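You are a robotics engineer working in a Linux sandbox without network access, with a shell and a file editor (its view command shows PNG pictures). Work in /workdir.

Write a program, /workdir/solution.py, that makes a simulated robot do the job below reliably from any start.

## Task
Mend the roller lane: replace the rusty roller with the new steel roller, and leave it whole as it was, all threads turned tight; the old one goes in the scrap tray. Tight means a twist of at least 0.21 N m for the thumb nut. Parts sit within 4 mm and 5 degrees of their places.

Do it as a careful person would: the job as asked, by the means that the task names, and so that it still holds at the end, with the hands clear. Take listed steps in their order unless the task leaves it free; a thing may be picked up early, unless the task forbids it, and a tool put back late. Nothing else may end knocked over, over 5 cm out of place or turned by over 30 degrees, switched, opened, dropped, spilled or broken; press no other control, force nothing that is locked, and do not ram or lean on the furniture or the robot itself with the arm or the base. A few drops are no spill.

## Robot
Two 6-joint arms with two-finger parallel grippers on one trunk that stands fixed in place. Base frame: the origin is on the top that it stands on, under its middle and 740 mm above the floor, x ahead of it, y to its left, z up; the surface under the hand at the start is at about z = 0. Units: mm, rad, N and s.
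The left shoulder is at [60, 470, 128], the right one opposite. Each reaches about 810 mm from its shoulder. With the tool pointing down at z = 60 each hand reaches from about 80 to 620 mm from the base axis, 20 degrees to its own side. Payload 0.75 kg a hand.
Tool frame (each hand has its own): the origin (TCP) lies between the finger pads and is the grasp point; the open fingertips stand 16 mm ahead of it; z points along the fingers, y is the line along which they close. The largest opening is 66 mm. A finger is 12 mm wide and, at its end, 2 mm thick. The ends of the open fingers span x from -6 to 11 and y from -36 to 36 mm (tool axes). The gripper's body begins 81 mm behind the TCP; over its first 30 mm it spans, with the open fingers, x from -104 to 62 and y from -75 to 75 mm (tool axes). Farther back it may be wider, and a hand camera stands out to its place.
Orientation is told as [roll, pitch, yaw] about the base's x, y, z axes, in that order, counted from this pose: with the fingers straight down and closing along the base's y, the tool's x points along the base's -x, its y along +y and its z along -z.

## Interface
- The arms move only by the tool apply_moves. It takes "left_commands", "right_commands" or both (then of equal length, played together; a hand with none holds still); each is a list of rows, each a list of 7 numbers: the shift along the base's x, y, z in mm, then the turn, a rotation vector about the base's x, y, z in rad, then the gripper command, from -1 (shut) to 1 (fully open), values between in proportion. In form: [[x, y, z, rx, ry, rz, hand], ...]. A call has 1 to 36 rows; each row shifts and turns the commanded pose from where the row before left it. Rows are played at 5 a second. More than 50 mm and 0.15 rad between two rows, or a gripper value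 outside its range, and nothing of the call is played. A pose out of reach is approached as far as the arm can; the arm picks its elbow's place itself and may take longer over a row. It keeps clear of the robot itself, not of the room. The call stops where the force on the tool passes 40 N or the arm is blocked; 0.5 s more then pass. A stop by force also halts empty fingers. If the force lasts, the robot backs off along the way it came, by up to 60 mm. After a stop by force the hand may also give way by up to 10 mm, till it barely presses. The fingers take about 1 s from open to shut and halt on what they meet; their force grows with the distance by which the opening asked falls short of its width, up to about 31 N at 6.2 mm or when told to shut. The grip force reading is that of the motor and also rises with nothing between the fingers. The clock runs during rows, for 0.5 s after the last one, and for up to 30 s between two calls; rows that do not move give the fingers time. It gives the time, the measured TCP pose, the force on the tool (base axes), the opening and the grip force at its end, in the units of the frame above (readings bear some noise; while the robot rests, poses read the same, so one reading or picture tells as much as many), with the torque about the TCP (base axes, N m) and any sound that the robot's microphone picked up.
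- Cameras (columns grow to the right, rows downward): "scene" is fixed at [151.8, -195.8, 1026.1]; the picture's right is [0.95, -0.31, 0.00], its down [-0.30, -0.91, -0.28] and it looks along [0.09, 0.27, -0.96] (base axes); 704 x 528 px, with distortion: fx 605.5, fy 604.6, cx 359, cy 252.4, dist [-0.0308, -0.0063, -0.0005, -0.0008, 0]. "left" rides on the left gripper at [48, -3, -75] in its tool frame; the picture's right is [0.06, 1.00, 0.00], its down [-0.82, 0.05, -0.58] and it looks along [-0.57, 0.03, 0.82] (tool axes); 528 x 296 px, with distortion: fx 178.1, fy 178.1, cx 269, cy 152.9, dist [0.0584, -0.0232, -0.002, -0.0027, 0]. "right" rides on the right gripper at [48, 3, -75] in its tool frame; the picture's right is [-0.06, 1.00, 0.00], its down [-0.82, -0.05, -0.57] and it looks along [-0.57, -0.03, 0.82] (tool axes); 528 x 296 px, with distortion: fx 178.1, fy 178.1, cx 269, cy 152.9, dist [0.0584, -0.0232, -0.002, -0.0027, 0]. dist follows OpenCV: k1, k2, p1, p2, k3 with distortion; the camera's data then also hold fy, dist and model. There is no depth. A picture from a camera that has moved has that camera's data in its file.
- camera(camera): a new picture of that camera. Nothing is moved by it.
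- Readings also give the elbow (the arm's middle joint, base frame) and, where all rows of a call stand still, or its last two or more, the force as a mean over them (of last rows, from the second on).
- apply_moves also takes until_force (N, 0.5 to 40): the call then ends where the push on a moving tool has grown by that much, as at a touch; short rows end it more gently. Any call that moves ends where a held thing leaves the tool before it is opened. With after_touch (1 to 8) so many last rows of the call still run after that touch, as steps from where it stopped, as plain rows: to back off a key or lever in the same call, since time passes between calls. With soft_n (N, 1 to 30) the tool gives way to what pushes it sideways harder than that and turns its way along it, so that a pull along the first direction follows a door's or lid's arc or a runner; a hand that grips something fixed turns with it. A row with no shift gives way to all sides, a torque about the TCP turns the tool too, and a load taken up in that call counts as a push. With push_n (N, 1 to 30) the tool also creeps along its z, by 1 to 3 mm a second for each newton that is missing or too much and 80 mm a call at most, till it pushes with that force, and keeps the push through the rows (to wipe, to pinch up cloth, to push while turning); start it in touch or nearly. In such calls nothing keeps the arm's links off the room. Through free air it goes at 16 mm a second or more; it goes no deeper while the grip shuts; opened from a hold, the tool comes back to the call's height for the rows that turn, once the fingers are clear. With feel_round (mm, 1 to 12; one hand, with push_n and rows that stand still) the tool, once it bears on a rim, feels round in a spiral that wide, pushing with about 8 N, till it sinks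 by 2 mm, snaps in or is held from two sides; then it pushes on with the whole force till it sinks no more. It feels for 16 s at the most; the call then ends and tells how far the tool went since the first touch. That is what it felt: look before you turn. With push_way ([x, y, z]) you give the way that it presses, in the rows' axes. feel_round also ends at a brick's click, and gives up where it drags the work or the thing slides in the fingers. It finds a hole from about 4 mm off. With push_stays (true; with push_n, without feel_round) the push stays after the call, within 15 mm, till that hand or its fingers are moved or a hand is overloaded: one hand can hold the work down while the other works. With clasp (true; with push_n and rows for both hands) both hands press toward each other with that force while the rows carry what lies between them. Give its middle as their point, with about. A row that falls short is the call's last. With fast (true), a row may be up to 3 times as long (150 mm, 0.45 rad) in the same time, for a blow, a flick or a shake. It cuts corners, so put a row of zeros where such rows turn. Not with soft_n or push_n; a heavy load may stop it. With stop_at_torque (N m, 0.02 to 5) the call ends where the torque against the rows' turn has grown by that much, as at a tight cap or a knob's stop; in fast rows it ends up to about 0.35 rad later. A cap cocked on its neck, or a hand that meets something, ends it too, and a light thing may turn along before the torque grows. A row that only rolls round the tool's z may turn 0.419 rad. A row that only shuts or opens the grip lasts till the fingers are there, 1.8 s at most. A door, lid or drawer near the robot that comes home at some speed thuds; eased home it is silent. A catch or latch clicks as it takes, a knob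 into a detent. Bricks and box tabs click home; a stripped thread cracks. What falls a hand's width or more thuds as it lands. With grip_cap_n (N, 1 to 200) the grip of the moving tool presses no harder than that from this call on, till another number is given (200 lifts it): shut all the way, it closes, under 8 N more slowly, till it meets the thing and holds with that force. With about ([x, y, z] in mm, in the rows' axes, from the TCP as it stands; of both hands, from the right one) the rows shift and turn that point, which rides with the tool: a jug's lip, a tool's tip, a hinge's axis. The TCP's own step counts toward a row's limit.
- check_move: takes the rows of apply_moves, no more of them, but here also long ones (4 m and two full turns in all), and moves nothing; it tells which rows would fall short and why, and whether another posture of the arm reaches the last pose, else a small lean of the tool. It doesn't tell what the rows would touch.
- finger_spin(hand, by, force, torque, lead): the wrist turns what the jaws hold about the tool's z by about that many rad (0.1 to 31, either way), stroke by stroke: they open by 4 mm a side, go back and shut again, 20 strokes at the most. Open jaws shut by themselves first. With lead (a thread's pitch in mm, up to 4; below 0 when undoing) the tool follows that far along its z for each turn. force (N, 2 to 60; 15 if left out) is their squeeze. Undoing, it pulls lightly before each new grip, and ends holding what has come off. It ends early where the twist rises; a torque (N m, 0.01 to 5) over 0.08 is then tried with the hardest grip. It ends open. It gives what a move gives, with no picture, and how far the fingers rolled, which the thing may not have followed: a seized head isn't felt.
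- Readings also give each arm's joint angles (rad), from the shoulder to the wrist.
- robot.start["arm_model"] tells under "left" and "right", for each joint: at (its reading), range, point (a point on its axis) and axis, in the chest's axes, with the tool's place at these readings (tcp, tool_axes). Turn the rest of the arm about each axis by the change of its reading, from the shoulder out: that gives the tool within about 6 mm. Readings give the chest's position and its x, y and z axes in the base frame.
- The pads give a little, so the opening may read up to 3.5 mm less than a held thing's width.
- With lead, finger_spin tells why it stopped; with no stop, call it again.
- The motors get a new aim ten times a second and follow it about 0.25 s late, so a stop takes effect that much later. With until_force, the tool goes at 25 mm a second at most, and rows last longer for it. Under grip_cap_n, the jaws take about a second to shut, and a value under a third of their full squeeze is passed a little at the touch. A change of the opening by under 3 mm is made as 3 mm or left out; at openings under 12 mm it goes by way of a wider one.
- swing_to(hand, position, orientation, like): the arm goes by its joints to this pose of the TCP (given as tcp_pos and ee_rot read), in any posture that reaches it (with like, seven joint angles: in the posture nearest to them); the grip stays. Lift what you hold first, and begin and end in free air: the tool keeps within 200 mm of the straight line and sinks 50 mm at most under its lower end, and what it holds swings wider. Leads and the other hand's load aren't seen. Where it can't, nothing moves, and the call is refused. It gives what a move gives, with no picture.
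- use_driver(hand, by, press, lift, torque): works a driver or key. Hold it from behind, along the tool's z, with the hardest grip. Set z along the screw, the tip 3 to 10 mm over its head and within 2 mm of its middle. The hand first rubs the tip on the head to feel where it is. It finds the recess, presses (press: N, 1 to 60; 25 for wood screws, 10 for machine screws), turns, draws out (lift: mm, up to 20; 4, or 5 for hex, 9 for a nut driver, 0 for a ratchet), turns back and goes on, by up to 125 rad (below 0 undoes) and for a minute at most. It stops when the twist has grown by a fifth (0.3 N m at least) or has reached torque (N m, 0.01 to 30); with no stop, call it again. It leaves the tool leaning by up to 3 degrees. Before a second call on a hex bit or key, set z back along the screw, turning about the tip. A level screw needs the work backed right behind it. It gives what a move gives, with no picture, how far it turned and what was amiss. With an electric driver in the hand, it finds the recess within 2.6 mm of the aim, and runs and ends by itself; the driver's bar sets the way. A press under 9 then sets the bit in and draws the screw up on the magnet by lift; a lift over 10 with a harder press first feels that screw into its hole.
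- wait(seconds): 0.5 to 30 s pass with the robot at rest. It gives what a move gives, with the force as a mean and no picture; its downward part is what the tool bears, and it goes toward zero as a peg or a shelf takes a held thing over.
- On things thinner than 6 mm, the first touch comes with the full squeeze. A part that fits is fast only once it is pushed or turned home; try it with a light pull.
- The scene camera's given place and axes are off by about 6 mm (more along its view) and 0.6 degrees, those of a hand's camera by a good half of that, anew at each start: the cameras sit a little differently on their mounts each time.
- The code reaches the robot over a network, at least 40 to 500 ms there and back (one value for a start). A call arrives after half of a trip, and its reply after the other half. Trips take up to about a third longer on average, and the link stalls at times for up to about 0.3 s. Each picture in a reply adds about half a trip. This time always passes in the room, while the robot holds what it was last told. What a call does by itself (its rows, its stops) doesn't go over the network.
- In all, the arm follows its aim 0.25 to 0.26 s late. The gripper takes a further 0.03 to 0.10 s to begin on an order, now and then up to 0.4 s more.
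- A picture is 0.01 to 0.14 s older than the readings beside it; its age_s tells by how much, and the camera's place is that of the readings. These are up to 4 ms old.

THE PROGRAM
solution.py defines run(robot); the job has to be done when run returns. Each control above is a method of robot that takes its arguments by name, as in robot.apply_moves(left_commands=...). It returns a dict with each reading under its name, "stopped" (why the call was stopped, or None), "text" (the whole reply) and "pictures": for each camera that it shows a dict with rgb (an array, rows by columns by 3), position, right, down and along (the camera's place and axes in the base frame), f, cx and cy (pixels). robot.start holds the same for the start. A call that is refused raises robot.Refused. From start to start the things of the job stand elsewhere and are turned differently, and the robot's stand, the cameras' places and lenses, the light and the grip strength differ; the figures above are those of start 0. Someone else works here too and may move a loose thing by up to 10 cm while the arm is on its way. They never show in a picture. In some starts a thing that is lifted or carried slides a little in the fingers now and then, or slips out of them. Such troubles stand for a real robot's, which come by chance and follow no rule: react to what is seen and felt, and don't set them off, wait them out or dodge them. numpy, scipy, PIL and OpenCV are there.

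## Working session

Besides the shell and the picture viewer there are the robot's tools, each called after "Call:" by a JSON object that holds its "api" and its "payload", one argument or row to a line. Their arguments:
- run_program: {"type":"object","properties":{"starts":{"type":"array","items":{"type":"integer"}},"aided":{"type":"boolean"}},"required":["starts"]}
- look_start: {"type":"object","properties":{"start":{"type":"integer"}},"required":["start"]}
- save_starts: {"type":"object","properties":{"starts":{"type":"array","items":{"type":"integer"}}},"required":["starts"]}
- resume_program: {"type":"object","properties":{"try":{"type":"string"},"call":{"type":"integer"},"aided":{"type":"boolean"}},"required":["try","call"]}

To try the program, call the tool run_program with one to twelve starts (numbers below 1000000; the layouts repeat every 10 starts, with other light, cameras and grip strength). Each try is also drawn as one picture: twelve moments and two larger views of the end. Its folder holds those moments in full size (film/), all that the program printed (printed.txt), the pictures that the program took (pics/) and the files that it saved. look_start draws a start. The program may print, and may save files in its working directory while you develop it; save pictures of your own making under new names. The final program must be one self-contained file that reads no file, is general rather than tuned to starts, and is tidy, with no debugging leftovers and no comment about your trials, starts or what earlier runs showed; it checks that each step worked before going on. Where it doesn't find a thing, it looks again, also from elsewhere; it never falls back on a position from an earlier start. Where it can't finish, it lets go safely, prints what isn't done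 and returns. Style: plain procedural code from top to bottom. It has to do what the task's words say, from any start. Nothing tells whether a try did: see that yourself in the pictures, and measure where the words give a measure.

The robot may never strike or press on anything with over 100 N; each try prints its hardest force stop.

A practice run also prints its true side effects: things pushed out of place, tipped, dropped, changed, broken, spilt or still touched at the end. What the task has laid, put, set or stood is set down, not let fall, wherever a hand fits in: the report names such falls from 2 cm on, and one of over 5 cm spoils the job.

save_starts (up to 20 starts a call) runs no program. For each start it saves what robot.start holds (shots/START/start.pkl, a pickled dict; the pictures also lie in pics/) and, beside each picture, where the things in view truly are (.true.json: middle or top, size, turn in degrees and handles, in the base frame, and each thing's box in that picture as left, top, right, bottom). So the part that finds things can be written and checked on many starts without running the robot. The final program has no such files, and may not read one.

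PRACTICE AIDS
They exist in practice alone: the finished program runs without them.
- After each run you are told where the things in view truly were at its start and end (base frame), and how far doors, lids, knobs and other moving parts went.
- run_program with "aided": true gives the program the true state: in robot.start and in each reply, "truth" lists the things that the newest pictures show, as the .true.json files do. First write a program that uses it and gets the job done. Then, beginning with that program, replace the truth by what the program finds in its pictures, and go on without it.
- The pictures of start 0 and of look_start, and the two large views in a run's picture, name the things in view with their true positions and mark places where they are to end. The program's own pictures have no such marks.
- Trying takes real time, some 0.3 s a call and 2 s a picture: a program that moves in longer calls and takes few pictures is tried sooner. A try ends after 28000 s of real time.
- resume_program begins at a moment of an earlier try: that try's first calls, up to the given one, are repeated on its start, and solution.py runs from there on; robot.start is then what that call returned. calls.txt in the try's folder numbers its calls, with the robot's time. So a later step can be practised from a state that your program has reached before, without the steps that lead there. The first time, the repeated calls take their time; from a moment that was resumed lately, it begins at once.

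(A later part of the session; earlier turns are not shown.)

```bash
cd /workdir; cat src/a_geom.py src/b_model.py src/c_vision.py
```

```text
"""Mends the roller lane: takes off both thumb nuts, guide rails and keeper bars, puts the rusty roller in the
scrap tray and the new one in its slots, refits the bars and turns the nuts tight.

Things are found by fitting simple models of them to the pictures. The same fits correct the arms' readings.
"""
from itertools import product

import cv2
import numpy as np
from scipy.ndimage import map_coordinates
from scipy.spatial.transform import Rotation

inv = np.linalg.inv
norm = np.linalg.norm
DEG = np.pi / 180


class Trouble(Exception):
    """A step did not work."""


# ---------------------------------------------------------------- poses (4 x 4, mm)

def pose(xyz=(0, 0, 0), turn=(0, 0, 0)):
    T = np.eye(4)
    T[:3, :3] = cv2.Rodrigues(np.array(turn, float))[0]
    T[:3, 3] = xyz
    return T


def flat(x, y, z, yaw=0.0):
    return pose((x, y, z), (0, 0, yaw))


def turn_of(T):
    return Rotation.from_matrix(T[:3, :3]).as_rotvec()


def yaw_of(T):
    return np.arctan2(T[1, 0], T[0, 0])


def apply(T, points):
    return np.asarray(points, float) @ T[:3, :3].T + T[:3, 3]


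def gap(T, base):
    """The shift and the turn (about the base's axes) that lead from base to T."""
    return np.r_[T[:3, 3] - base[:3, 3], turn_of(T @ inv(base))]


def nudged(T, step):
    """T shifted and turned about its own origin by a gap."""
    out = pose(turn=step[3:]) @ T
    out[:3, 3] = T[:3, 3] + step[:3]
    return out


def raised(T, height):
    return pose((0, 0, height)) @ T


def levelled(T):
    return flat(*T[:3, 3], yaw_of(T))


def wrap(angle, period=2 * np.pi):
    return (angle + period / 2) % period - period / 2


def ramp(x, low, high):
    return np.clip((x - low) / (high - low), 0, 1)


# ---------------------------------------------------------------- the things, in mm
# The lane's frame: x along the bars, y along the rollers, z up from the bench.
# A part's frame: in its middle, x along its length, z up.

BENCH, BLUE, YELLOW, RED, RUST, STEEL, GREY, HOLE, BEYOND = range(9)

SIDE_Y, PIN_X = 85.5, 110.0
SLOTS = 55.0 * (np.arange(6) - 2.5)
AXLE_Z, SIDE_TOP, PIN_TOP, STUD_TOP = 45.0, 50.0, 85.0, 102.0
PITCH = 1.25


def box(centre, size, stuff):
    return None, np.array(centre, float), np.array(size, float) / 2, stuff


def rod(axis, centre, diameter, length, stuff):
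    half = np.full(3, diameter / 2)
    half[axis] = length / 2
    return axis, np.array(centre, float), half, stuff


def make_body(solids):
    """A body is a list of boxes and rods, with points along their sharp edges."""
    points, tangents = [], []
    for axis, centre, half, _ in solids:
        for k in range(3) if axis is None else [axis]:
            along, u, v = np.roll(np.eye(3), -k, 0)
            if axis is None:
                steps = np.arange(0.5 - half[k], half[k], 1.0)
                for a, b in ((-1, -1), (-1, 1), (1, -1), (1, 1)):
                    points.append(centre + half * (a * u + b * v) + np.outer(steps, along))
                    tangents.append(np.tile(along, (len(steps), 1)))
            else:
                angles = np.linspace(0, 2 * np.pi, max(24, int(6 * half[k - 1])), endpoint=False)[:, None]
                for end in (-1, 1):
                    points.append(centre + half * (end * along + np.cos(angles) * u + np.sin(angles) * v))
                    tangents.append(np.cos(angles) * v - np.sin(angles) * u)
    return {"solids": solids, "points": np.vstack(points), "tangents": np.vstack(tangents)}


def placed(solids, T):
    """The solids at a pose that is turned by quarter turns only."""
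    swap = np.round(np.abs(T[:3, :3]))
    return [(axis if axis is None else int(swap[:, axis].argmax()), apply(T, centre), swap @ half, stuff)
            for axis, centre, half, stuff in solids]


def frame_solids():
    solids = [box((x, 0, 9.5), (36, 221, 19), BLUE) for x in (-PIN_X, PIN_X)]
    teeth = np.r_[-164, np.c_[SLOTS - 5.8, SLOTS + 5.8].ravel(), 164].reshape(-1, 2)
    for y in (-SIDE_Y, SIDE_Y):
        solids.append(box((0, y, 29.5), (328, 18, 23), BLUE))
        solids += [box(((a + b) / 2, y, 45.5), (b - a, 18, 9), BLUE) for a, b in teeth]
        solids.append(rod(2, (0, y, STUD_TOP - 7.5), 8, 14, STEEL))
        solids += [rod(2, (x, y, PIN_TOP - 4), 6, 6, STEEL) for x in (-PIN_X, PIN_X)]
    return solids


def tray_solids():
    walls = [box((0, y, 0), (230, 3, 35), RED) for y in (-48.5, 48.5)] + [box((x, 0, 0), (3, 100, 35), RED) for x in (-113.5, 113.5)]
    return walls + [box((0, 0, -16), (230, 100, 3), RED)]


def roller_solids(stuff):
    return [rod(0, (0, 0, 0), 32, 143.5, stuff), rod(0, (0, 0, 0), 8, 184, STEEL)]


def bar_solids(height, stuff):
    holes = [rod(2, (x, 0, 0), size, height + 0.1, HOLE) for x, size in ((-PIN_X, 7), (0, 9.6), (PIN_X, 7))]
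    return [box((0, 0, 0), (330, 18, height), stuff)] + holes


def nut_solids():
    return [rod(2, (0, 0, 3), 30, 10, RED), rod(2, (0, 0, 0.05), 15.5, 16.1, YELLOW), rod(2, (0, 0, 0.05), 9.2, 16.2, HOLE)]


def shape(solids, turn=(0, 0, 0), **facts):
    """One of the ways in which a thing can lie. hold is the grasp point, and width what the fingers span there.

    A toppled part is gripped with the tool leaning by lean, and turned by tip to bring it onto its next face.
    """
    body = make_body(placed(solids, pose(turn=turn)))
    return {"body": body, "half": np.abs(body["points"]).max(0), **facts}


def make_thing(name, shapes, **facts):
    """at is the thing's pose in the room, and place its pose in the lane's frame while it sits there.

    lie tells which of its shapes it has now. It has fallen if no hand has laid it there; if lost, it was last seen there.
    """
    shapes = [dict(each, lie=lie) for lie, each in enumerate(shapes)]
    return {"name": name, "shapes": shapes, **shapes[0], "at": None, "place": None, "home": None, "spot": None,
            "lost": False, "fallen": False, "share": 0.45, **facts}


def make_roller(name, stuff, home=None):
    shapes = [shape(roller_solids(stuff), kind="roller", width=32, hold=flat(2, 0, 8))]
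    return make_thing(name, shapes, stuff=stuff, gap=12, home=home, place=home, share=0.3 if stuff == STEEL else 0.4)


def make_bar(name, height, stuff, home):
    solids = bar_solids(height, stuff)
    shapes = [shape(solids, kind="bar", width=18, hold=flat(3.8, 0, 9.5 if height > 20 else 12.5)),
              shape(solids, (np.pi / 2, 0, 0), kind="bar", width=height, hold=flat(3.8, 0, 9.5),
                    lean=0.0, tip=min(np.arctan2(height, 18) + 7 * DEG, 54 * DEG))]
    return make_thing(name, shapes, stuff=stuff, gap=16, home=home, place=home)


def make_nut(name, home):
    """On its rim, a nut is handled like a short bar."""
    turning = {"width": 30, "lean": 37 * DEG, "tip": 90 * DEG}
    shapes = [shape(nut_solids(), kind="nut", width=30, hold=flat(0, 0, 11.5)),
              shape(nut_solids(), (0, np.pi / 2, 0), kind="bar", hold=flat(3.8, 0, 10), **turning),
              shape(nut_solids(), (0, np.pi, 0), kind="nut", hold=flat(3.8, 0, 10.5), **turning)]
    return make_thing(name, shapes, stuff=RED, gap=12, home=home, place=home)

# ---------------------------------------------------------------- pictures

BROWN = np.float32([125, 94, 59])


def colour_maps(rgb):
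    """How much each pixel looks like each material, from 0 to 1. The bench's brown sets the exposure."""
    soft = cv2.GaussianBlur(rgb, (0, 0), 0.6)
    clipped = ramp(soft[..., 0], 220, 242)
    for _ in range(2):
        r, g, b = cv2.split(soft)
        hue, tint = (g - b) / np.maximum(r - b, 4), (r - b) / (r + 10)
        brown = (np.abs(hue - 0.53) < 0.12) & (np.abs(tint - 0.49) < 0.13) & (r > 50)
        if brown.mean() > 0.05:
            soft = soft * (BROWN / np.median(soft[::3, ::3][brown[::3, ::3]], 0)) ** 0.7
    maps = np.zeros((8,) + r.shape, np.float32)
    maps[BLUE] = ramp((b - r) / (b + 12), 0.12, 0.35)
    glare = np.maximum(0.25 * ramp(r, 190, 240), 0.19 * clipped)
    maps[YELLOW] = ramp(hue, 0.62, 0.72) * ramp(tint + glare, 0.34, 0.46) * ramp(r, 70, 110)
    maps[RED] = ramp(hue, 0.30, 0.18) * ramp(tint, 0.14, 0.26) * ramp(r, 40, 70)
    maps[RUST] = ramp(hue, 0.18, 0.28) * ramp(hue, 0.49, 0.42) * ramp(tint, 0.42, 0.54) * ramp(r, 30, 55)
    plain = (1 - maps[BLUE]) * (1 - maps[RED]) * (1 - maps[YELLOW])
    maps[STEEL] = plain * ramp(tint, 0.45, 0.37) * ramp(g, 45, 80)
    maps[GREY] = plain * ramp(tint, 0.38, 0.26) * ramp(g, 150, 110)
    maps[BENCH] = ramp(tint, 0.35, 0.44) * ramp(tint, 0.68, 0.60) * ramp(hue, 0.36, 0.45) * ramp(hue, 0.72, 0.63)
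    maps[HOLE] = -1.5 * np.log(r + g + b + 20)
    return maps


def make_view(picture, gains=1):
    rgb = np.float32(np.minimum(picture["rgb"] * gains, 255 * np.min(gains)))
    T = np.eye(4)
    T[:3, :3] = Rotation.from_matrix(np.array([picture[k] for k in ("right", "down", "along")]).T).as_matrix()
    T[:3, 3] = picture["position"]
    return {"rgb": rgb, "maps": colour_maps(rgb), "T": T, "free": np.ones(rgb.shape[:2], bool),
            "f": np.array([picture["f"], picture.get("fy", picture["f"])]),
            "c": np.array([picture["cx"], picture["cy"]]),
            "dist": np.array(picture.get("dist", np.zeros(5)), float)}


def distort(view, xy):
    k1, k2, p1, p2, k3 = view["dist"]
    x, y = xy[..., 0], xy[..., 1]
    r2 = x * x + y * y
    q = np.minimum(r2, 3.2)
    k = 1 + q * (k1 + q * (k2 + q * k3))
    return np.stack([x * k + 2 * p1 * x * y + p2 * (r2 + 2 * x * x), y * k + p1 * (r2 + 2 * y * y) + 2 * p2 * x * y], -1)


def project(view, points):
    """Pixels of points given in the camera's frame."""
    xy = np.clip(points[..., :2] / np.maximum(points[..., 2:], 1e-3), -6, 6)
    return distort(view, xy) * view["f"] + view["c"]


def rays(view, pixels):
    """Directions in the camera's frame (z = 1) that the pixels look along."""
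    goal = (np.asarray(pixels, float) - view["c"]) / view["f"]
    xy = goal.copy()
    for _ in range(8):
        xy += goal - distort(view, xy)
    return np.concatenate([xy, np.ones(xy.shape[:-1] + (1,))], -1)


def usable(view, pixels, margin=2):
    height, width = view["free"].shape
    x, y = np.round(pixels[..., 0]).astype(int), np.round(pixels[..., 1]).astype(int)
    inside = (x >= margin) & (x < width - margin) & (y >= margin) & (y < height - margin)
    return inside & view["free"][np.clip(y, 0, height - 1), np.clip(x, 0, width - 1)]


def sample(image, pixels):
    pixels = pixels.astype(np.float32)
    return cv2.remap(image, pixels[..., 0], pixels[..., 1], cv2.INTER_LINEAR, borderMode=cv2.BORDER_REPLICATE)


def cast(things, directions):
    """Depth and material of the first thing that each ray meets. Poses are in the camera's frame."""
    depth = np.full(len(directions), np.inf)
    material = np.full(len(directions), BENCH)
    for body, T in things:
        eye = inv(T)[:3, 3]
        d = T[:3, :3].T @ directions.T
        d[np.abs(d) < 1e-9] = 1e-9
        slowness = 1 / d
        width = np.abs(slowness)
        for axis, centre, half, stuff in body["solids"]:
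            o = eye - centre
            middle, reach = -o[:, None] * slowness, half[:, None] * width
            near, far = (middle - reach).max(0), (middle + reach).min(0)
            hit = np.flatnonzero((near < far) & (near > 0) & (near < depth))
            near, far = near[hit], far[hit]
            if axis is not None:
                i, j = (axis + 1) % 3, (axis + 2) % 3
                a, b = d[i, hit] ** 2 + d[j, hit] ** 2, o[i] * d[i, hit] + o[j] * d[j, hit]
                square = b * b - a * (o[i] ** 2 + o[j] ** 2 - half[i] ** 2)
                root = np.sqrt(np.maximum(square, 0))
                near = np.maximum(near, (-b - root) / a)
                inside = (square > 0) & (near < np.minimum(far, (root - b) / a)) & (near < depth[hit])
                if stuff == HOLE:
                    stuff = np.where(far < (root - b) / a, BEYOND, HOLE)[inside]
                hit, near = hit[inside], near[inside]
            depth[hit], material[hit] = near, stuff
    return depth, material


def outline(body, eye):
    """Points and tangents, about 1 mm apart, on a body's edges and on its cylinders' sides as seen from the eye."""
    points, tangents = [body["points"]], [body["tangents"]]
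    for axis, centre, half, stuff in body["solids"]:
        if axis is not None and half[axis] > 3 and stuff != HOLE:
            along, radius = np.eye(3)[axis], half[axis - 1]
            toward = (eye - centre) * (1 - along)
            share = min(radius / norm(toward), 1.0)
            toward = toward / norm(toward)
            for side in (-1, 1):
                rim = centre + radius * (share * toward + side * np.sqrt(1 - share ** 2) * np.cross(along, toward))
                line = rim + np.outer(np.arange(1 - half[axis], half[axis]), along)
                points.append(line)
                tangents.append(np.tile(along, (len(line), 1)))
    return np.vstack(points), np.vstack(tangents)


def expected_edges(view, body, T, others):
    """The body's edges that should show in the picture, with the materials on their two sides."""
    points, tangents = outline(body, inv(T)[:3, 3])
    seen = apply(T, points)
    pixels = project(view, seen)
    keep = np.flatnonzero((seen[:, 2] > 15) & usable(view, pixels, 4))
    points, tangents, seen, pixels = points[keep], tangents[keep], seen[keep], pixels[keep]
    way = project(view, seen + 0.2 * tangents @ T[:3, :3].T) - pixels
    normals = way[:, ::-1] * [1, -1] / (norm(way, axis=1, keepdims=True) + 1e-9)
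    things = [(body, T)] + list(others)
    keep = np.flatnonzero(cast(things, seen / seen[:, 2:])[0] > seen[:, 2] - 0.7)
    cells = pixels[keep] // 4 @ [4, 4000] + np.round(np.arctan2(*normals[keep].T) / (np.pi / 4)) % 4
    keep = keep[np.unique(cells, return_index=True)[1]]
    points, pixels, normals = points[keep], pixels[keep], normals[keep]
    beside = pixels + np.array([-2.2, -0.3, 0.3, 2.2])[:, None, None] * normals
    stuff = cast(things, rays(view, beside).reshape(-1, 3))[1].reshape(4, -1)
    keep = (stuff[0] == stuff[1]) & (stuff[2] == stuff[3]) & (stuff[1] != stuff[2])
    keep &= (usable(view, beside) & (stuff != BEYOND)).all(0)
    return points[keep], pixels[keep], normals[keep], stuff[1][keep], stuff[2][keep]


def summit(curves, best):
    """Where between its neighbours each curve's peak lies, in steps."""
    a, b, c = (curves[np.arange(len(best)), best + k] for k in (-1, 0, 1))
    return np.clip(0.5 * (a - c) / np.minimum(a - 2 * b + c, -1e-6), -1, 1)


def refine(misses, x, trust, prior, reach):
    """Robust least squares on misses in pixels over a shift and a turn. Returns them and their covariance."""
    for width in np.geomspace(reach, max(0.22 * reach, 0.55), 5):
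        miss = misses(x)
        J = np.array([(misses(x + step) - miss) / step.sum() for step in np.diag([1e-2] * 3 + [1e-4] * 3)]).T
        weight = trust / (1 + (miss / width) ** 2) ** 2
        cov = inv(J.T @ (J * weight[:, None]) + prior)
        x = x - cov @ (J.T @ (weight * miss) + prior @ x)
    return x, cov


def find_edges(view, pixels, normals, before, behind, reach):
    """How far along its normal each edge truly lies, and whether it was found."""
    steps = np.arange(-reach - 3, reach + 3.01, 0.5)
    line = pixels[:, None] + steps[:, None] * normals[:, None]
    maps = np.array([sample(m, line) for m in view["maps"]])
    rows = np.arange(len(pixels))
    sign = maps[before, rows] * (behind != HOLE)[:, None] - maps[behind, rows] * (before != HOLE)[:, None]
    side = normals[:, None, ::-1] * [1, -1]
    colour = sum(sample(view["rgb"], line + k * side) for k in (-0.8, 0, 0.8)) / 3
    count = len(steps) - 12
    contrast = sum(sign[:, 6 - k:6 - k + count] - sign[:, 6 + k:6 + k + count] for k in (2, 3, 4, 5)) / 4
    slope = norm(colour[:, 7:7 + count] - colour[:, 5:5 + count], axis=2)
    peak = (slope >= np.roll(slope, 1, 1)) & (slope >= np.roll(slope, -1, 1)) & usable(view, line[:, 6:6 + count])
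    peak[:, [0, -1]] = False
    score = np.where(peak, np.minimum(contrast, 1.5) + 0.5 * slope / (slope + 30) - 0.35 * np.abs(steps[6:-6]) / reach, -9)
    best = np.clip(score.argmax(1), 1, count - 2)
    return steps[6 + best] + 0.5 * summit(slope, best), peak[rows, best] & (contrast[rows, best] > 0.45) & (slope[rows, best] > 4)


def fit(view, body, T0, pivot, spread, others=(), reaches=(10, 6, 4, 3)):
    """Refines a body's pose in the camera's frame on the picture's edges.

    T0 is the pose expected; spread is how far it may be off (or the covariance), along and about the axes of pivot.
    others are bodies with their poses, which hide it or show behind it.
    """
    spread = np.asarray(spread, float)
    prior = inv(spread if spread.ndim == 2 else np.diag(spread ** 2))
    back = inv(pivot)
    x = np.zeros(6)

    def moved(values):
        return pivot @ pose(values[:3], values[3:]) @ back @ T0

    result = {"T": T0, "share": 0.0, "count": 0, "expected": 0, "x": x, "cov": inv(prior)}
    for reach in reaches:
        points, pixels, normals, before, behind = expected_edges(view, body, moved(x), others)
        result["expected"] = max(len(points), result["count"])
        if len(points) < 8:
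            return result
        offset, found = find_edges(view, pixels, normals, before, behind, reach)
        if found.sum() < 8:
            return result
        points, normals = points[found], normals[found]
        goal = (pixels[found] * normals).sum(1) + offset[found]

        def misses(values):
            return (project(view, apply(moved(values), points)) * normals).sum(1) - goal

        x, cov = refine(misses, x, 0.4, prior, reach)
        good = np.abs(misses(x)) < 1.2
        result.update(T=moved(x), share=good.sum() / len(found), count=int(good.sum()), x=x, cov=cov)
    return result


def from_above(view, image, grid, height):
    """A picture's values at the places of a level grid, and which of those the picture shows."""
    seen = apply(inv(view["T"]), np.dstack([grid, np.full(grid.shape[:2], height)]))
    pixels = project(view, seen)
    shown = usable(view, pixels) & (seen[..., 2] > 0.3 * norm(seen, axis=2))
    return sample(image, pixels), shown.astype(np.float32)


def square_grid(centre, cells, size):
    steps = size * np.arange(-cells, cells + 1)
    return np.dstack(np.meshgrid(centre[0] + steps, centre[1] + steps))


def white_balance(picture):
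    """A camera's gains that give the bench, the commonest brownish colour within reach, its usual tint."""
    view = make_view(picture)
    grid = np.dstack(np.meshgrid(np.arange(60, 460, 4.0), np.arange(-450, 450, 4.0)))
    colours, shown = from_above(view, cv2.GaussianBlur(view["rgb"], (0, 0), 1.5), grid, 0.0)
    casts = np.log((colours[(shown > 0) & (colours[..., 0] > 45)] + 0.5) / BROWN)
    casts -= casts.mean(1, keepdims=True)
    counts, edges, _ = np.histogram2d(casts[:, 0], casts[:, 2], 60, [(-0.3, 0.3)] * 2)
    red, blue = edges[list(np.unravel_index(cv2.GaussianBlur(counts, (0, 0), 1.5).argmax(), counts.shape))] + 0.005
    return np.exp([-red, red + blue, -blue])


def top_view(body, grid):
    """Material and height of the body, seen from straight above, at the places of a grid in its frame."""
    material, top = np.full(grid.shape[:-1], BENCH), np.full(grid.shape[:-1], -np.inf)
    for axis, centre, half, stuff in body["solids"]:
        off = np.abs(grid - centre[:2]) / half[:2]
        hit = ((norm(off, axis=-1) if axis == 2 else off.max(-1)) <= 1) & (top < centre[2] + half[2])
        material[hit], top[hit] = stuff, centre[2] + half[2]
    return material, top


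def depth_in(mask, size):
    """How far each cell lies inside a mask, in mm."""
    return size * np.minimum(cv2.distanceTransform(np.uint8(mask), cv2.DIST_L2, 5), 1000)


def search(view, thing, near, radius, turns, barred):
    """Looks for a thing that lies level within a radius of a pose, turned by one of the turns.

    Returns the best pose and its score, 1 for a perfect match. barred tells which places to leave out.
    """
    size = 2.0 if thing["half"][1] < 40 else 3.0
    cells, reach = int((norm(thing["half"][:2]) + 24) / size), int(radius / size)
    material, _ = top_view(thing["body"], square_grid((0, 0), cells, size))
    grid = square_grid(near[:2, 3], cells + reach, size)
    value, shown = from_above(view, view["maps"][BENCH] + view["maps"][RED], grid, near[2, 3])
    foreign = cv2.blur(shown * (1 - value), (7, 7)) > 0.4
    alone = (depth_in(depth_in(foreign, size) < 55, size) > 62) | (thing["kind"] == "lane")
    layers = []
    for stuff in set(range(BLUE, HOLE)) & set(material.ravel()):
        inside = np.float32(material == stuff)
        if inside.sum() > 0.08 * (material != BENCH).sum() and (stuff != YELLOW or thing["kind"] != "nut"):
            away = depth_in(material != stuff, size)
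            height = near[2, 3] + np.median([centre[2] for _, centre, _, other in thing["body"]["solids"] if other == stuff])
            value, shown = from_above(view, view["maps"][stuff], grid, height)
            ring = np.float32((away > 8) & (away < 22))
            layers += [(shown * (1.5 * (value * alone) - 0.5), inside / inside.sum()), (-shown * value, ring / ring.sum())]
    places = square_grid(near[:2, 3], reach, size)
    cost = 0.05 * norm(places - near[:2, 3], axis=2) / radius + 9 * barred(places)
    best = (near, -9.0)
    for turn in turns:
        yaw = yaw_of(near) + turn
        M = cv2.getRotationMatrix2D((cells, cells), -yaw / DEG, 1)
        score = sum(cv2.matchTemplate(image, cv2.warpAffine(mask, M, mask.shape), cv2.TM_CCORR) for image, mask in layers)
        score = 2 * score / len(layers) - cost
        row, column = np.unravel_index(score.argmax(), score.shape)
        if score[row, column] > best[1]:
            best = (flat(*places[row, column], near[2, 3], yaw), float(score[row, column]))
    return best
```

```bash
cd /workdir; cat src/d_fingers.py src/e_arm.py
```

```text
# ---------------------------------------------------------------- the hand cameras

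def finger_corners(opening, side):
    """A finger's outline in the tool's frame: near edge, the two corners of the tip, far edge."""
    corners = np.array([[15.27, 17.33, -19.1], [8.83, 0.18, 15.9], [-1.16, -0.1, 15.08], [-15.96, 4.06, -24.92]])
    return (corners + [0, opening / 2, 0]) * [1, side, 1]


def hide_fingers(view, mount, opening):
    mask = np.zeros(view["free"].shape, np.uint8)
    for side in (-1, 1):
        a, b, c, d = finger_corners(opening, side)
        path = np.array([a + [0, 150 * side, 0], a, b, c, d, c + 1.8 * (d - c)])
        dense = np.vstack([np.linspace(p, q, 12) for p, q in zip(path, path[1:])])
        edge = project(view, apply(inv(mount), dense))
        out = view["c"][0] + 900 * side
        rim = np.vstack([[out, edge[0, 1]], edge, [edge[-1, 0], 900], [out, 900]])
        cv2.fillPoly(mask, [np.round(rim).astype(np.int32)], 1)
    view["free"] = cv2.dilate(mask, np.ones((3, 3), np.uint8)) == 0


def hide_body(view, body, T):
    seen = apply(T, body["points"])
    hull = cv2.convexHull(np.round(project(view, seen[seen[:, 2] > 20])).astype(np.int32))
    mask = cv2.fillConvexPoly(np.zeros(view["free"].shape, np.uint8), hull, 1)
    view["free"] &= cv2.dilate(mask, np.ones((3, 3), np.uint8)) == 0


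def fit_mount(view, opening, nominal):
    """The camera's true pose in the tool's frame, from the fingers' outlines in its picture."""
    spread = np.array([3, 2.5, 4, 0.004, 0.004, 0.004])
    points, tangents = [], []
    for side in (-1, 1):
        corners = finger_corners(opening, side)
        for k, shares in enumerate((np.linspace(0.1, 0.92, 14), np.linspace(0.25, 0.75, 6), np.linspace(0.08, 0.95, 14))):
            points.append(corners[k] + np.outer(shares, corners[k + 1] - corners[k]))
            tangents.append(np.tile(side * (corners[k + 1] - corners[k]), (len(shares), 1)))
    points, tangents = np.vstack(points), np.vstack(tangents)
    rows = np.arange(len(points))

    def mount(values):
        return pose(values[:3]) @ nominal @ pose(turn=values[3:])

    x = np.zeros(6)
    for reach in (20, 14, 9, 5, 3, 3):
        pixels = project(view, apply(inv(mount(x)), points))
        way = project(view, apply(inv(mount(x)), points + 0.01 * tangents)) - pixels
        normals = way[:, ::-1] * [-1, 1] / norm(way, axis=1, keepdims=True)
        steps = np.arange(-reach - 1, reach + 1.01, 0.5)
        red = sample(view["rgb"][:, :, 0], pixels[:, None] + steps[:, None] * normals[:, None])
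        rise = red[:, 4:] - red[:, :-4]
        best = np.clip((rise / (red[:, 4:] + red[:, :-4] + 30) * (red[:, :-4] < 80)).argmax(1), 1, rise.shape[1] - 2)
        for _ in range(2):
            best = np.clip(best + np.argmax([rise[rows, best + k] for k in (-1, 0, 1)], 0) - 1, 1, rise.shape[1] - 2)
        goal = (pixels * normals).sum(1) + steps[best + 2] + 0.5 * summit(rise, best)

        def misses(values):
            return (project(view, apply(inv(mount(values)), points)) * normals).sum(1) - goal

        x, _ = refine(misses, x, 2.0 * (rise[rows, best] > 15), np.diag(spread ** -2), reach)
    return mount(x)


# ---------------------------------------------------------------- the arms
# An arm is a dict. Its joints stick within a dead band round their aim, and its true pose differs from the read
# one by an error that is learnt from the hand camera: joint offsets, a shift of the whole arm and a local rest.

JOINTS = [0, 1, 3, 4, 5, 6]
DEAD_BAND = np.array([4.5, 7.0, 5.0, 2.0, 2.2, 2.5]) / 1000
JOINT_STEP = np.array([1.0, 1.5, 1.5, 2.0, 2.0, 2.0]) / 1000
LOCAL_ERROR = np.array([1.2, 1.2, 1.2, 0.007, 0.007, 0.007])
FULL_OPENING = 66.0
TOUCH = 6.0
POINT_DOWN = pose(turn=(0, np.pi, 0))


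def make_arm(robot, hand):
    start = robot.start
    model = start["arm_model"][hand]
    chest = pose(start["chest position"])
    home = pose(apply(chest, model["tcp"]))
    home[:3, :3] = Rotation.from_matrix(np.array(model["tool_axes"]).T).as_matrix()
    axes = np.array(model["axis"])[JOINTS]
    spread = np.r_[np.array([1.5, 1.5, 1.5, 3, 3, 3]) * DEG, 11, 11, 4, np.array([0.4, 0.4, 1.5]) * DEG, LOCAL_ERROR]
    arm = {"robot": robot, "hand": hand, "home": home, "at": np.array(model["at"])[JOINTS],
           "axes": axes / norm(axes, axis=1, keepdims=True), "points": apply(chest, model["point"])[JOINTS],
           "range": np.array(model["range"])[JOINTS], "grip": 1.0, "held": None, "lead": np.zeros(6), "friction": [0.15],
           "error": np.zeros(18), "cov": np.diag(spread ** 2)}
    note(arm, start)
    arm["aim"], arm["passed"], arm["command"] = arm["q"], arm["q"], None
    arm["seen_from"], arm["shoulder"] = read_pose(arm), arm["points"][0, :2]
    arm["gains"] = white_balance(start["pictures"][hand])
    view = make_view(start["pictures"][hand], arm["gains"])
    arm["mount"] = fit_mount(view, reading(arm, "opening"), inv(read_pose(arm)) @ view["T"])
    return arm


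def reading(arm, name):
    return np.array(arm["reply"][arm["hand"] + "_" + name], float)


def read_pose(arm):
    T = pose(reading(arm, "tcp_pos"))
    T[:3, :3] = Rotation.from_euler("xyz", reading(arm, "ee_rot")).as_matrix()
    return T @ POINT_DOWN


def note(arm, reply):
    """Takes in a reply. The tool's pose is read more finely than the joints, so it refines them."""
    arm["reply"] = reply
    q = reading(arm, "joint angles")[JOINTS]
    T, J = forward(arm, q)
    arm["q"] = q + np.clip(np.linalg.lstsq(J, gap(read_pose(arm), T), rcond=None)[0], -0.004, 0.004)


def forward(arm, q):
    """The tool's pose as read at these joint angles, and its Jacobian."""
    T = np.eye(4)
    axes, points = np.zeros((6, 3)), np.zeros((6, 3))
    for k in range(6):
        axes[k], points[k] = T[:3, :3] @ arm["axes"][k], apply(T, arm["points"][k])
        step = pose(turn=arm["axes"][k] * (q[k] - arm["at"][k]))
        step[:3, 3] = arm["points"][k] - step[:3, :3] @ arm["points"][k]
        T = T @ step
    T = T @ arm["home"]
    return T, np.c_[np.cross(axes, T[:3, 3] - points), axes].T


def shift_terms(lever):
    """What a small shift and turn about a point do to a pose that lies at this lever from it."""
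    terms = np.eye(6)
    terms[:3, 3:] = np.cross(np.eye(3), lever).T
    return terms


def error_terms(T, J):
    return np.c_[J, shift_terms(T[:3, 3] - [300, 0, 0]), np.eye(6)]


def true_forward(arm, q):
    T, J = forward(arm, q)
    return nudged(T, error_terms(T, J) @ arm["error"]), J


def where(arm):
    """The best estimate of the tool's true pose."""
    return true_forward(arm, arm["q"])[0]


def solve(arm, goal, q):
    """The joint angles near q that truly put the tool at the goal, or None."""
    for _ in range(30):
        T, J = true_forward(arm, q)
        miss = gap(goal, T)
        if norm(miss[:3]) < 0.02 and norm(miss[3:]) < 1e-4:
            return q
        step = np.linalg.lstsq(J, miss, rcond=None)[0]
        q = q + step * min(1, 0.4 / np.abs(step).max())
    return None


def posture(arm, goal):
    """The joint angles of the usual posture for a pose, or None if it is out of reach."""
    reach = goal[:2, 3] - arm["shoulder"]
    if not 170 < norm(reach) < 700:
        return None
    q = np.array([np.arctan2(reach[1], reach[0]) * arm["axes"][0, 2], 0.1, 1.5, 0.0, 1.5, 0.0])
    T, J = forward(arm, q)
    turn = T[:3, :3].T @ goal[:3, 0]
    q[5] = np.arctan2(turn[1], turn[0]) * np.sign(J[3:, 5] @ T[:3, 2])
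    q = solve(arm, goal, q)
    if q is None:
        return None
    q[5] = wrap(q[5])
    inside = (q > arm["range"][:, 0] + 0.05) & (q < arm["range"][:, 1] - 0.05)
    return q if inside.all() and q[2] > 0.4 and q[4] > 0.3 else None


def send(arm, steps, **options):
    """Plays steps of the tool. Returns why the arm stopped early, or None."""
    rows = [[float(value) for value in step] + [arm["grip"]] for step in steps]
    for step in steps if arm["command"] is not None else []:
        arm["command"] = pose(turn=step[3:]) @ arm["command"]
    for first in range(0, len(rows), 36):
        note(arm, arm["robot"].apply_moves(**{arm["hand"] + "_commands": rows[first:first + 36]}, **options))
        if arm["reply"]["stopped"]:
            arm["aim"], arm["passed"], arm["lead"] = arm["q"], arm["q"], np.zeros(6)
            if "stop_at_torque" not in options or "measured" in arm["reply"]["stopped"]:
                arm["command"] = None
            break
    part, stopped = arm["held"], arm["reply"]["stopped"]
    if part and (reading(arm, "opening") < 0.6 * part["width"] or "left the tool" in str(stopped)):
        part["at"], part["lost"], arm["held"] = where(arm) @ arm["in_hand"], True, None
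        raise Trouble(f"the {part['name']} slipped out of the fingers")
    return stopped


def follow(arm, path, free=True):
    """Leads the joints along a path of angles, each aim set ahead by the dead band.

    In free air the joints rest one dead band behind their aim, which tells anew where that aim is.
    """
    if free:
        arm["aim"], arm["passed"] = arm["q"] + arm["lead"], arm["q"]
    steps, before = [], forward(arm, arm["aim"])[0]
    for q in path:
        moving = np.abs(q - arm["passed"]) > JOINT_STEP
        arm["lead"] = np.where(moving, np.sign(q - arm["passed"]) * DEAD_BAND, arm["lead"])
        arm["passed"] = np.where(moving, q, arm["passed"])
        arm["aim"] = q + arm["lead"]
        T = forward(arm, arm["aim"])[0]
        step = gap(T, before)
        parts = int(max(norm(step[:3]) / 48, norm(step[3:]) / 0.145)) + 1
        steps += [step / parts] * parts
        before = T
    stopped = send(arm, steps)
    if stopped:
        raise Trouble(f"the {arm['hand']} arm was stopped: {stopped}")


def line(arm, goal, step=15.0, free=True):
    """Moves the tool straight to a pose near by."""
    start, q, path = where(arm), arm["q"], []
    way = gap(goal, start)
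    count = int(max(norm(way[:3]) / step, norm(way[3:]) / 0.1)) + 1
    for k in range(1, count + 1):
        q = solve(arm, nudged(start, way * k / count), q)
        if q is None:
            raise Trouble(f"a pose is out of the {arm['hand']} arm's reach")
        path.append(q)
    follow(arm, path, free)


def route(arm, first, last):
    """Joint angles along a swing that does not sag on its way, and begins and ends gently."""
    low, high = (true_forward(arm, q)[0][2, 3] for q in (first, last))
    count = int(np.max(np.abs(last - first) / [0.07, 0.1, 0.1, 0.12, 0.12, 0.14])) + 2
    path = []
    for share in (1 - np.cos(np.linspace(0, np.pi, count + 1)[1:])) / 2:
        q = first + share * (last - first)
        T = true_forward(arm, q)[0]
        level = solve(arm, raised(T, low + share * (high - low) - T[2, 3]), q)
        path.append(q if level is None else level)
    return path


def settle(arm, goal, within=1.5):
    """Corrects the tool's pose in free air."""
    for _ in range(6):
        miss = gap(goal, where(arm))
        if max(norm(miss[:2]), abs(miss[2]), 130 * norm(miss[3:5]), 100 * abs(miss[5])) < within:
            return
        line(arm, nudged(goal, -0.15 * miss))


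def trim(arm, goal, within=0.5):
    """Corrects the tool's place and heading more finely, with the joints of the wrist alone."""
    for _ in range(6):
        miss = gap(goal, where(arm))[[0, 1, 5]]
        if max(norm(miss[:2]), 110 * abs(miss[2])) < within:
            return
        step = np.linalg.solve(forward(arm, arm["q"])[1][[0, 1, 5], 3:], miss)
        follow(arm, [arm["q"] + np.r_[0, 0, 0, np.clip(0.75 * step, -0.012, 0.012)]])


def backed(T, height):
    """A tool's pose drawn back along its own axis to a height."""
    return T @ pose((0, 0, (height - T[2, 3]) / T[2, 2]))


def lower(arm, goal, step=2.5, stiff_wrist=False, aslant=False):
    """Lowers the tool onto a pose in short steps, till it is there or meets something. Returns how far above it ends.

    With a stiff wrist it goes straight down from where it is, which keeps its place best over a short way.
    Aslant, it goes along its own axis.
    """
    asked = left = height = where(arm)[2, 3] - goal[2, 3]
    start, slope = arm["q"], np.r_[np.linalg.solve(forward(arm, arm["q"])[1][:3, :3], [0, 0, -1]), 0, 0, 0]
    drag = [3.0]
    while left > 0.7 and left - asked < 12:
        asked -= min(step, left)
        if stiff_wrist:
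            follow(arm, [start + slope * (height - asked)], free=False)
        else:
            line(arm, backed(goal, goal[2, 3] + asked) if aslant else raised(goal, asked), free=False)
        before, left = left, where(arm)[2, 3] - goal[2, 3]
        stalled = before - left < 0.4 * min(step, before)
        if reading(arm, "force")[2] - np.median(drag) > (TOUCH if stalled else 1.7 * TOUCH):
            break
        if not stalled:
            drag.append(reading(arm, "force")[2])
    return left


def wiggle(arm, goal, size):
    """Keeps the push, while the wrist leads the tool once round the goal's axis and twists it to and fro."""
    J = forward(arm, arm["q"])[1][[0, 1, 5], 3:]
    miss = gap(goal, where(arm))[[0, 1, 5]]
    angles = np.linspace(0, 2 * np.pi, 14)
    offsets = np.vstack([size * np.c_[np.cos(angles), np.sin(angles), np.sin(3 * angles) / 150], np.zeros(3)])
    push = (arm["aim"] - arm["lead"])[:3]
    follow(arm, [np.r_[push, arm["q"][3:] + np.linalg.solve(J, miss + offset)] for offset in offsets], free=False)


def work_down(arm, goal, height):
    """Lowers the tool to a height above its goal, feeling round whatever is in the way. Returns whether it got there.

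    Once the part has gone some way in, what guides it tells its place better than the pictures did.
    """
    size, lowest, top = 0.0, np.inf, where(arm)[2, 3]
    while size < 3:
        left = lower(arm, raised(goal, -4)) - 4
        if left < height + 2.5:
            return True
        size, lowest = 0.8 if left < lowest - 3 else size + 0.8, min(left, lowest)
        if size < 1 and where(arm)[2, 3] < top - 6:
            goal = nudged(goal, gap(where(arm), goal) * [1, 1, 0, 0, 0, 0])
        wiggle(arm, goal, size)
    return False


def ease(arm):
    """Takes the push off what the tool touches."""
    follow(arm, [arm["q"]], free=False)


def learn_command(arm):
    """Tells the arm a pose outright, in free air. The wrist can turn alone only about the axis that was told."""
    if arm["command"] is None:
        command = read_pose(arm)
        note(arm, arm["robot"].swing_to(hand=arm["hand"], position=list(command[:3, 3] + [0, 0, 8]),
                                        orientation=list(reading(arm, "ee_rot")), like=list(reading(arm, "joint angles"))))
        arm["aim"], arm["passed"], arm["lead"], arm["command"] = arm["q"], arm["q"], np.zeros(6), command


def roll(arm, angle, step=0.4, **options):
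    """Turns the wrist alone; a positive angle is anticlockwise, seen from above. Returns why it stopped, or None."""
    T, J = forward(arm, arm["aim"])
    count = int(abs(angle) / step) + 1
    change = -np.eye(6)[5] * np.sign(J[3:, 5] @ T[:3, 2]) * angle
    arm["aim"], arm["passed"] = arm["aim"] + change, arm["passed"] + change
    arm["lead"][5] = np.copysign(DEAD_BAND[5], change[5])
    axis = (T if arm["command"] is None else arm["command"])[:3, 2]
    return send(arm, [np.r_[0, 0, 0, -axis * angle / count]] * count, **options)


def wrist(arm, q=None):
    """The wrist's angle, anticlockwise as seen from above."""
    T, J = forward(arm, arm["q"] if q is None else q)
    return -(arm["q"] if q is None else q)[5] * np.sign(J[3:, 5] @ T[:3, 2])


def set_grip(arm, opening, **options):
    """Returns the opening that the fingers come to."""
    grip = float(np.clip(2 * opening / FULL_OPENING - 1, -1, 1))
    if grip != arm["grip"]:
        arm["grip"] = grip
        send(arm, [np.zeros(6)], **options)
    return float(reading(arm, "opening"))


def locate(arm, view, thing, doubt, guess=None):
    """Corrects both the arm's error and a thing's pose from a picture. Returns whether the thing was seen there.

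    doubt is how far the thing may be off: sideways, in height and in its turn. guess is where it seems to be.
    """
    T, J = forward(arm, arm["q"])
    terms = error_terms(T, J)
    kept = 0.9 * np.exp(-norm(gap(T, arm["seen_from"]) * [1, 1, 1, 60, 60, 60]) / 150)
    fade = np.r_[np.ones(12), np.full(6, kept)]
    error = arm["error"] * fade
    cov = arm["cov"] * np.outer(fade, fade) + np.diag(np.r_[np.zeros(12), LOCAL_ERROR ** 2 * (1 - kept ** 2)])
    tool = nudged(T, terms @ error)
    own = shift_terms(tool[:3, 3] - thing["at"][:3, 3]) * [doubt[0], doubt[0], doubt[1], 0, 0, doubt[2] * (thing["kind"] != "nut")]
    expected = terms @ cov @ terms.T + own @ own.T
    eye = inv(tool @ arm["mount"])
    blur = np.sqrt(np.trace(expected[:3, :3])) + 150 * np.sqrt(np.trace(expected[3:, 3:]))
    result = fit(view, thing["body"], eye @ (thing["at"] if guess is None else guess), eye @ pose(tool[:3, 3]), expected,
                 reaches=(14, 9, 6, 4, 3) if blur > 14 else (10, 6, 4, 3))
    if result["share"] < thing["share"] or result["count"] < 25:
        return False
    gain = cov @ terms.T @ inv(expected)
    arm["error"] = error + gain @ gap(thing["at"] @ inv(result["T"]) @ inv(arm["mount"]), tool)
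    arm["cov"], arm["seen_from"] = cov - gain @ (expected - result["cov"]) @ gain.T, T
    view["T"] = where(arm) @ arm["mount"]
    height = thing["at"][2, 3]
    thing["at"] = levelled(view["T"] @ result["T"])
    if not doubt[1]:
        thing["at"][2, 3] = height
    return True
```

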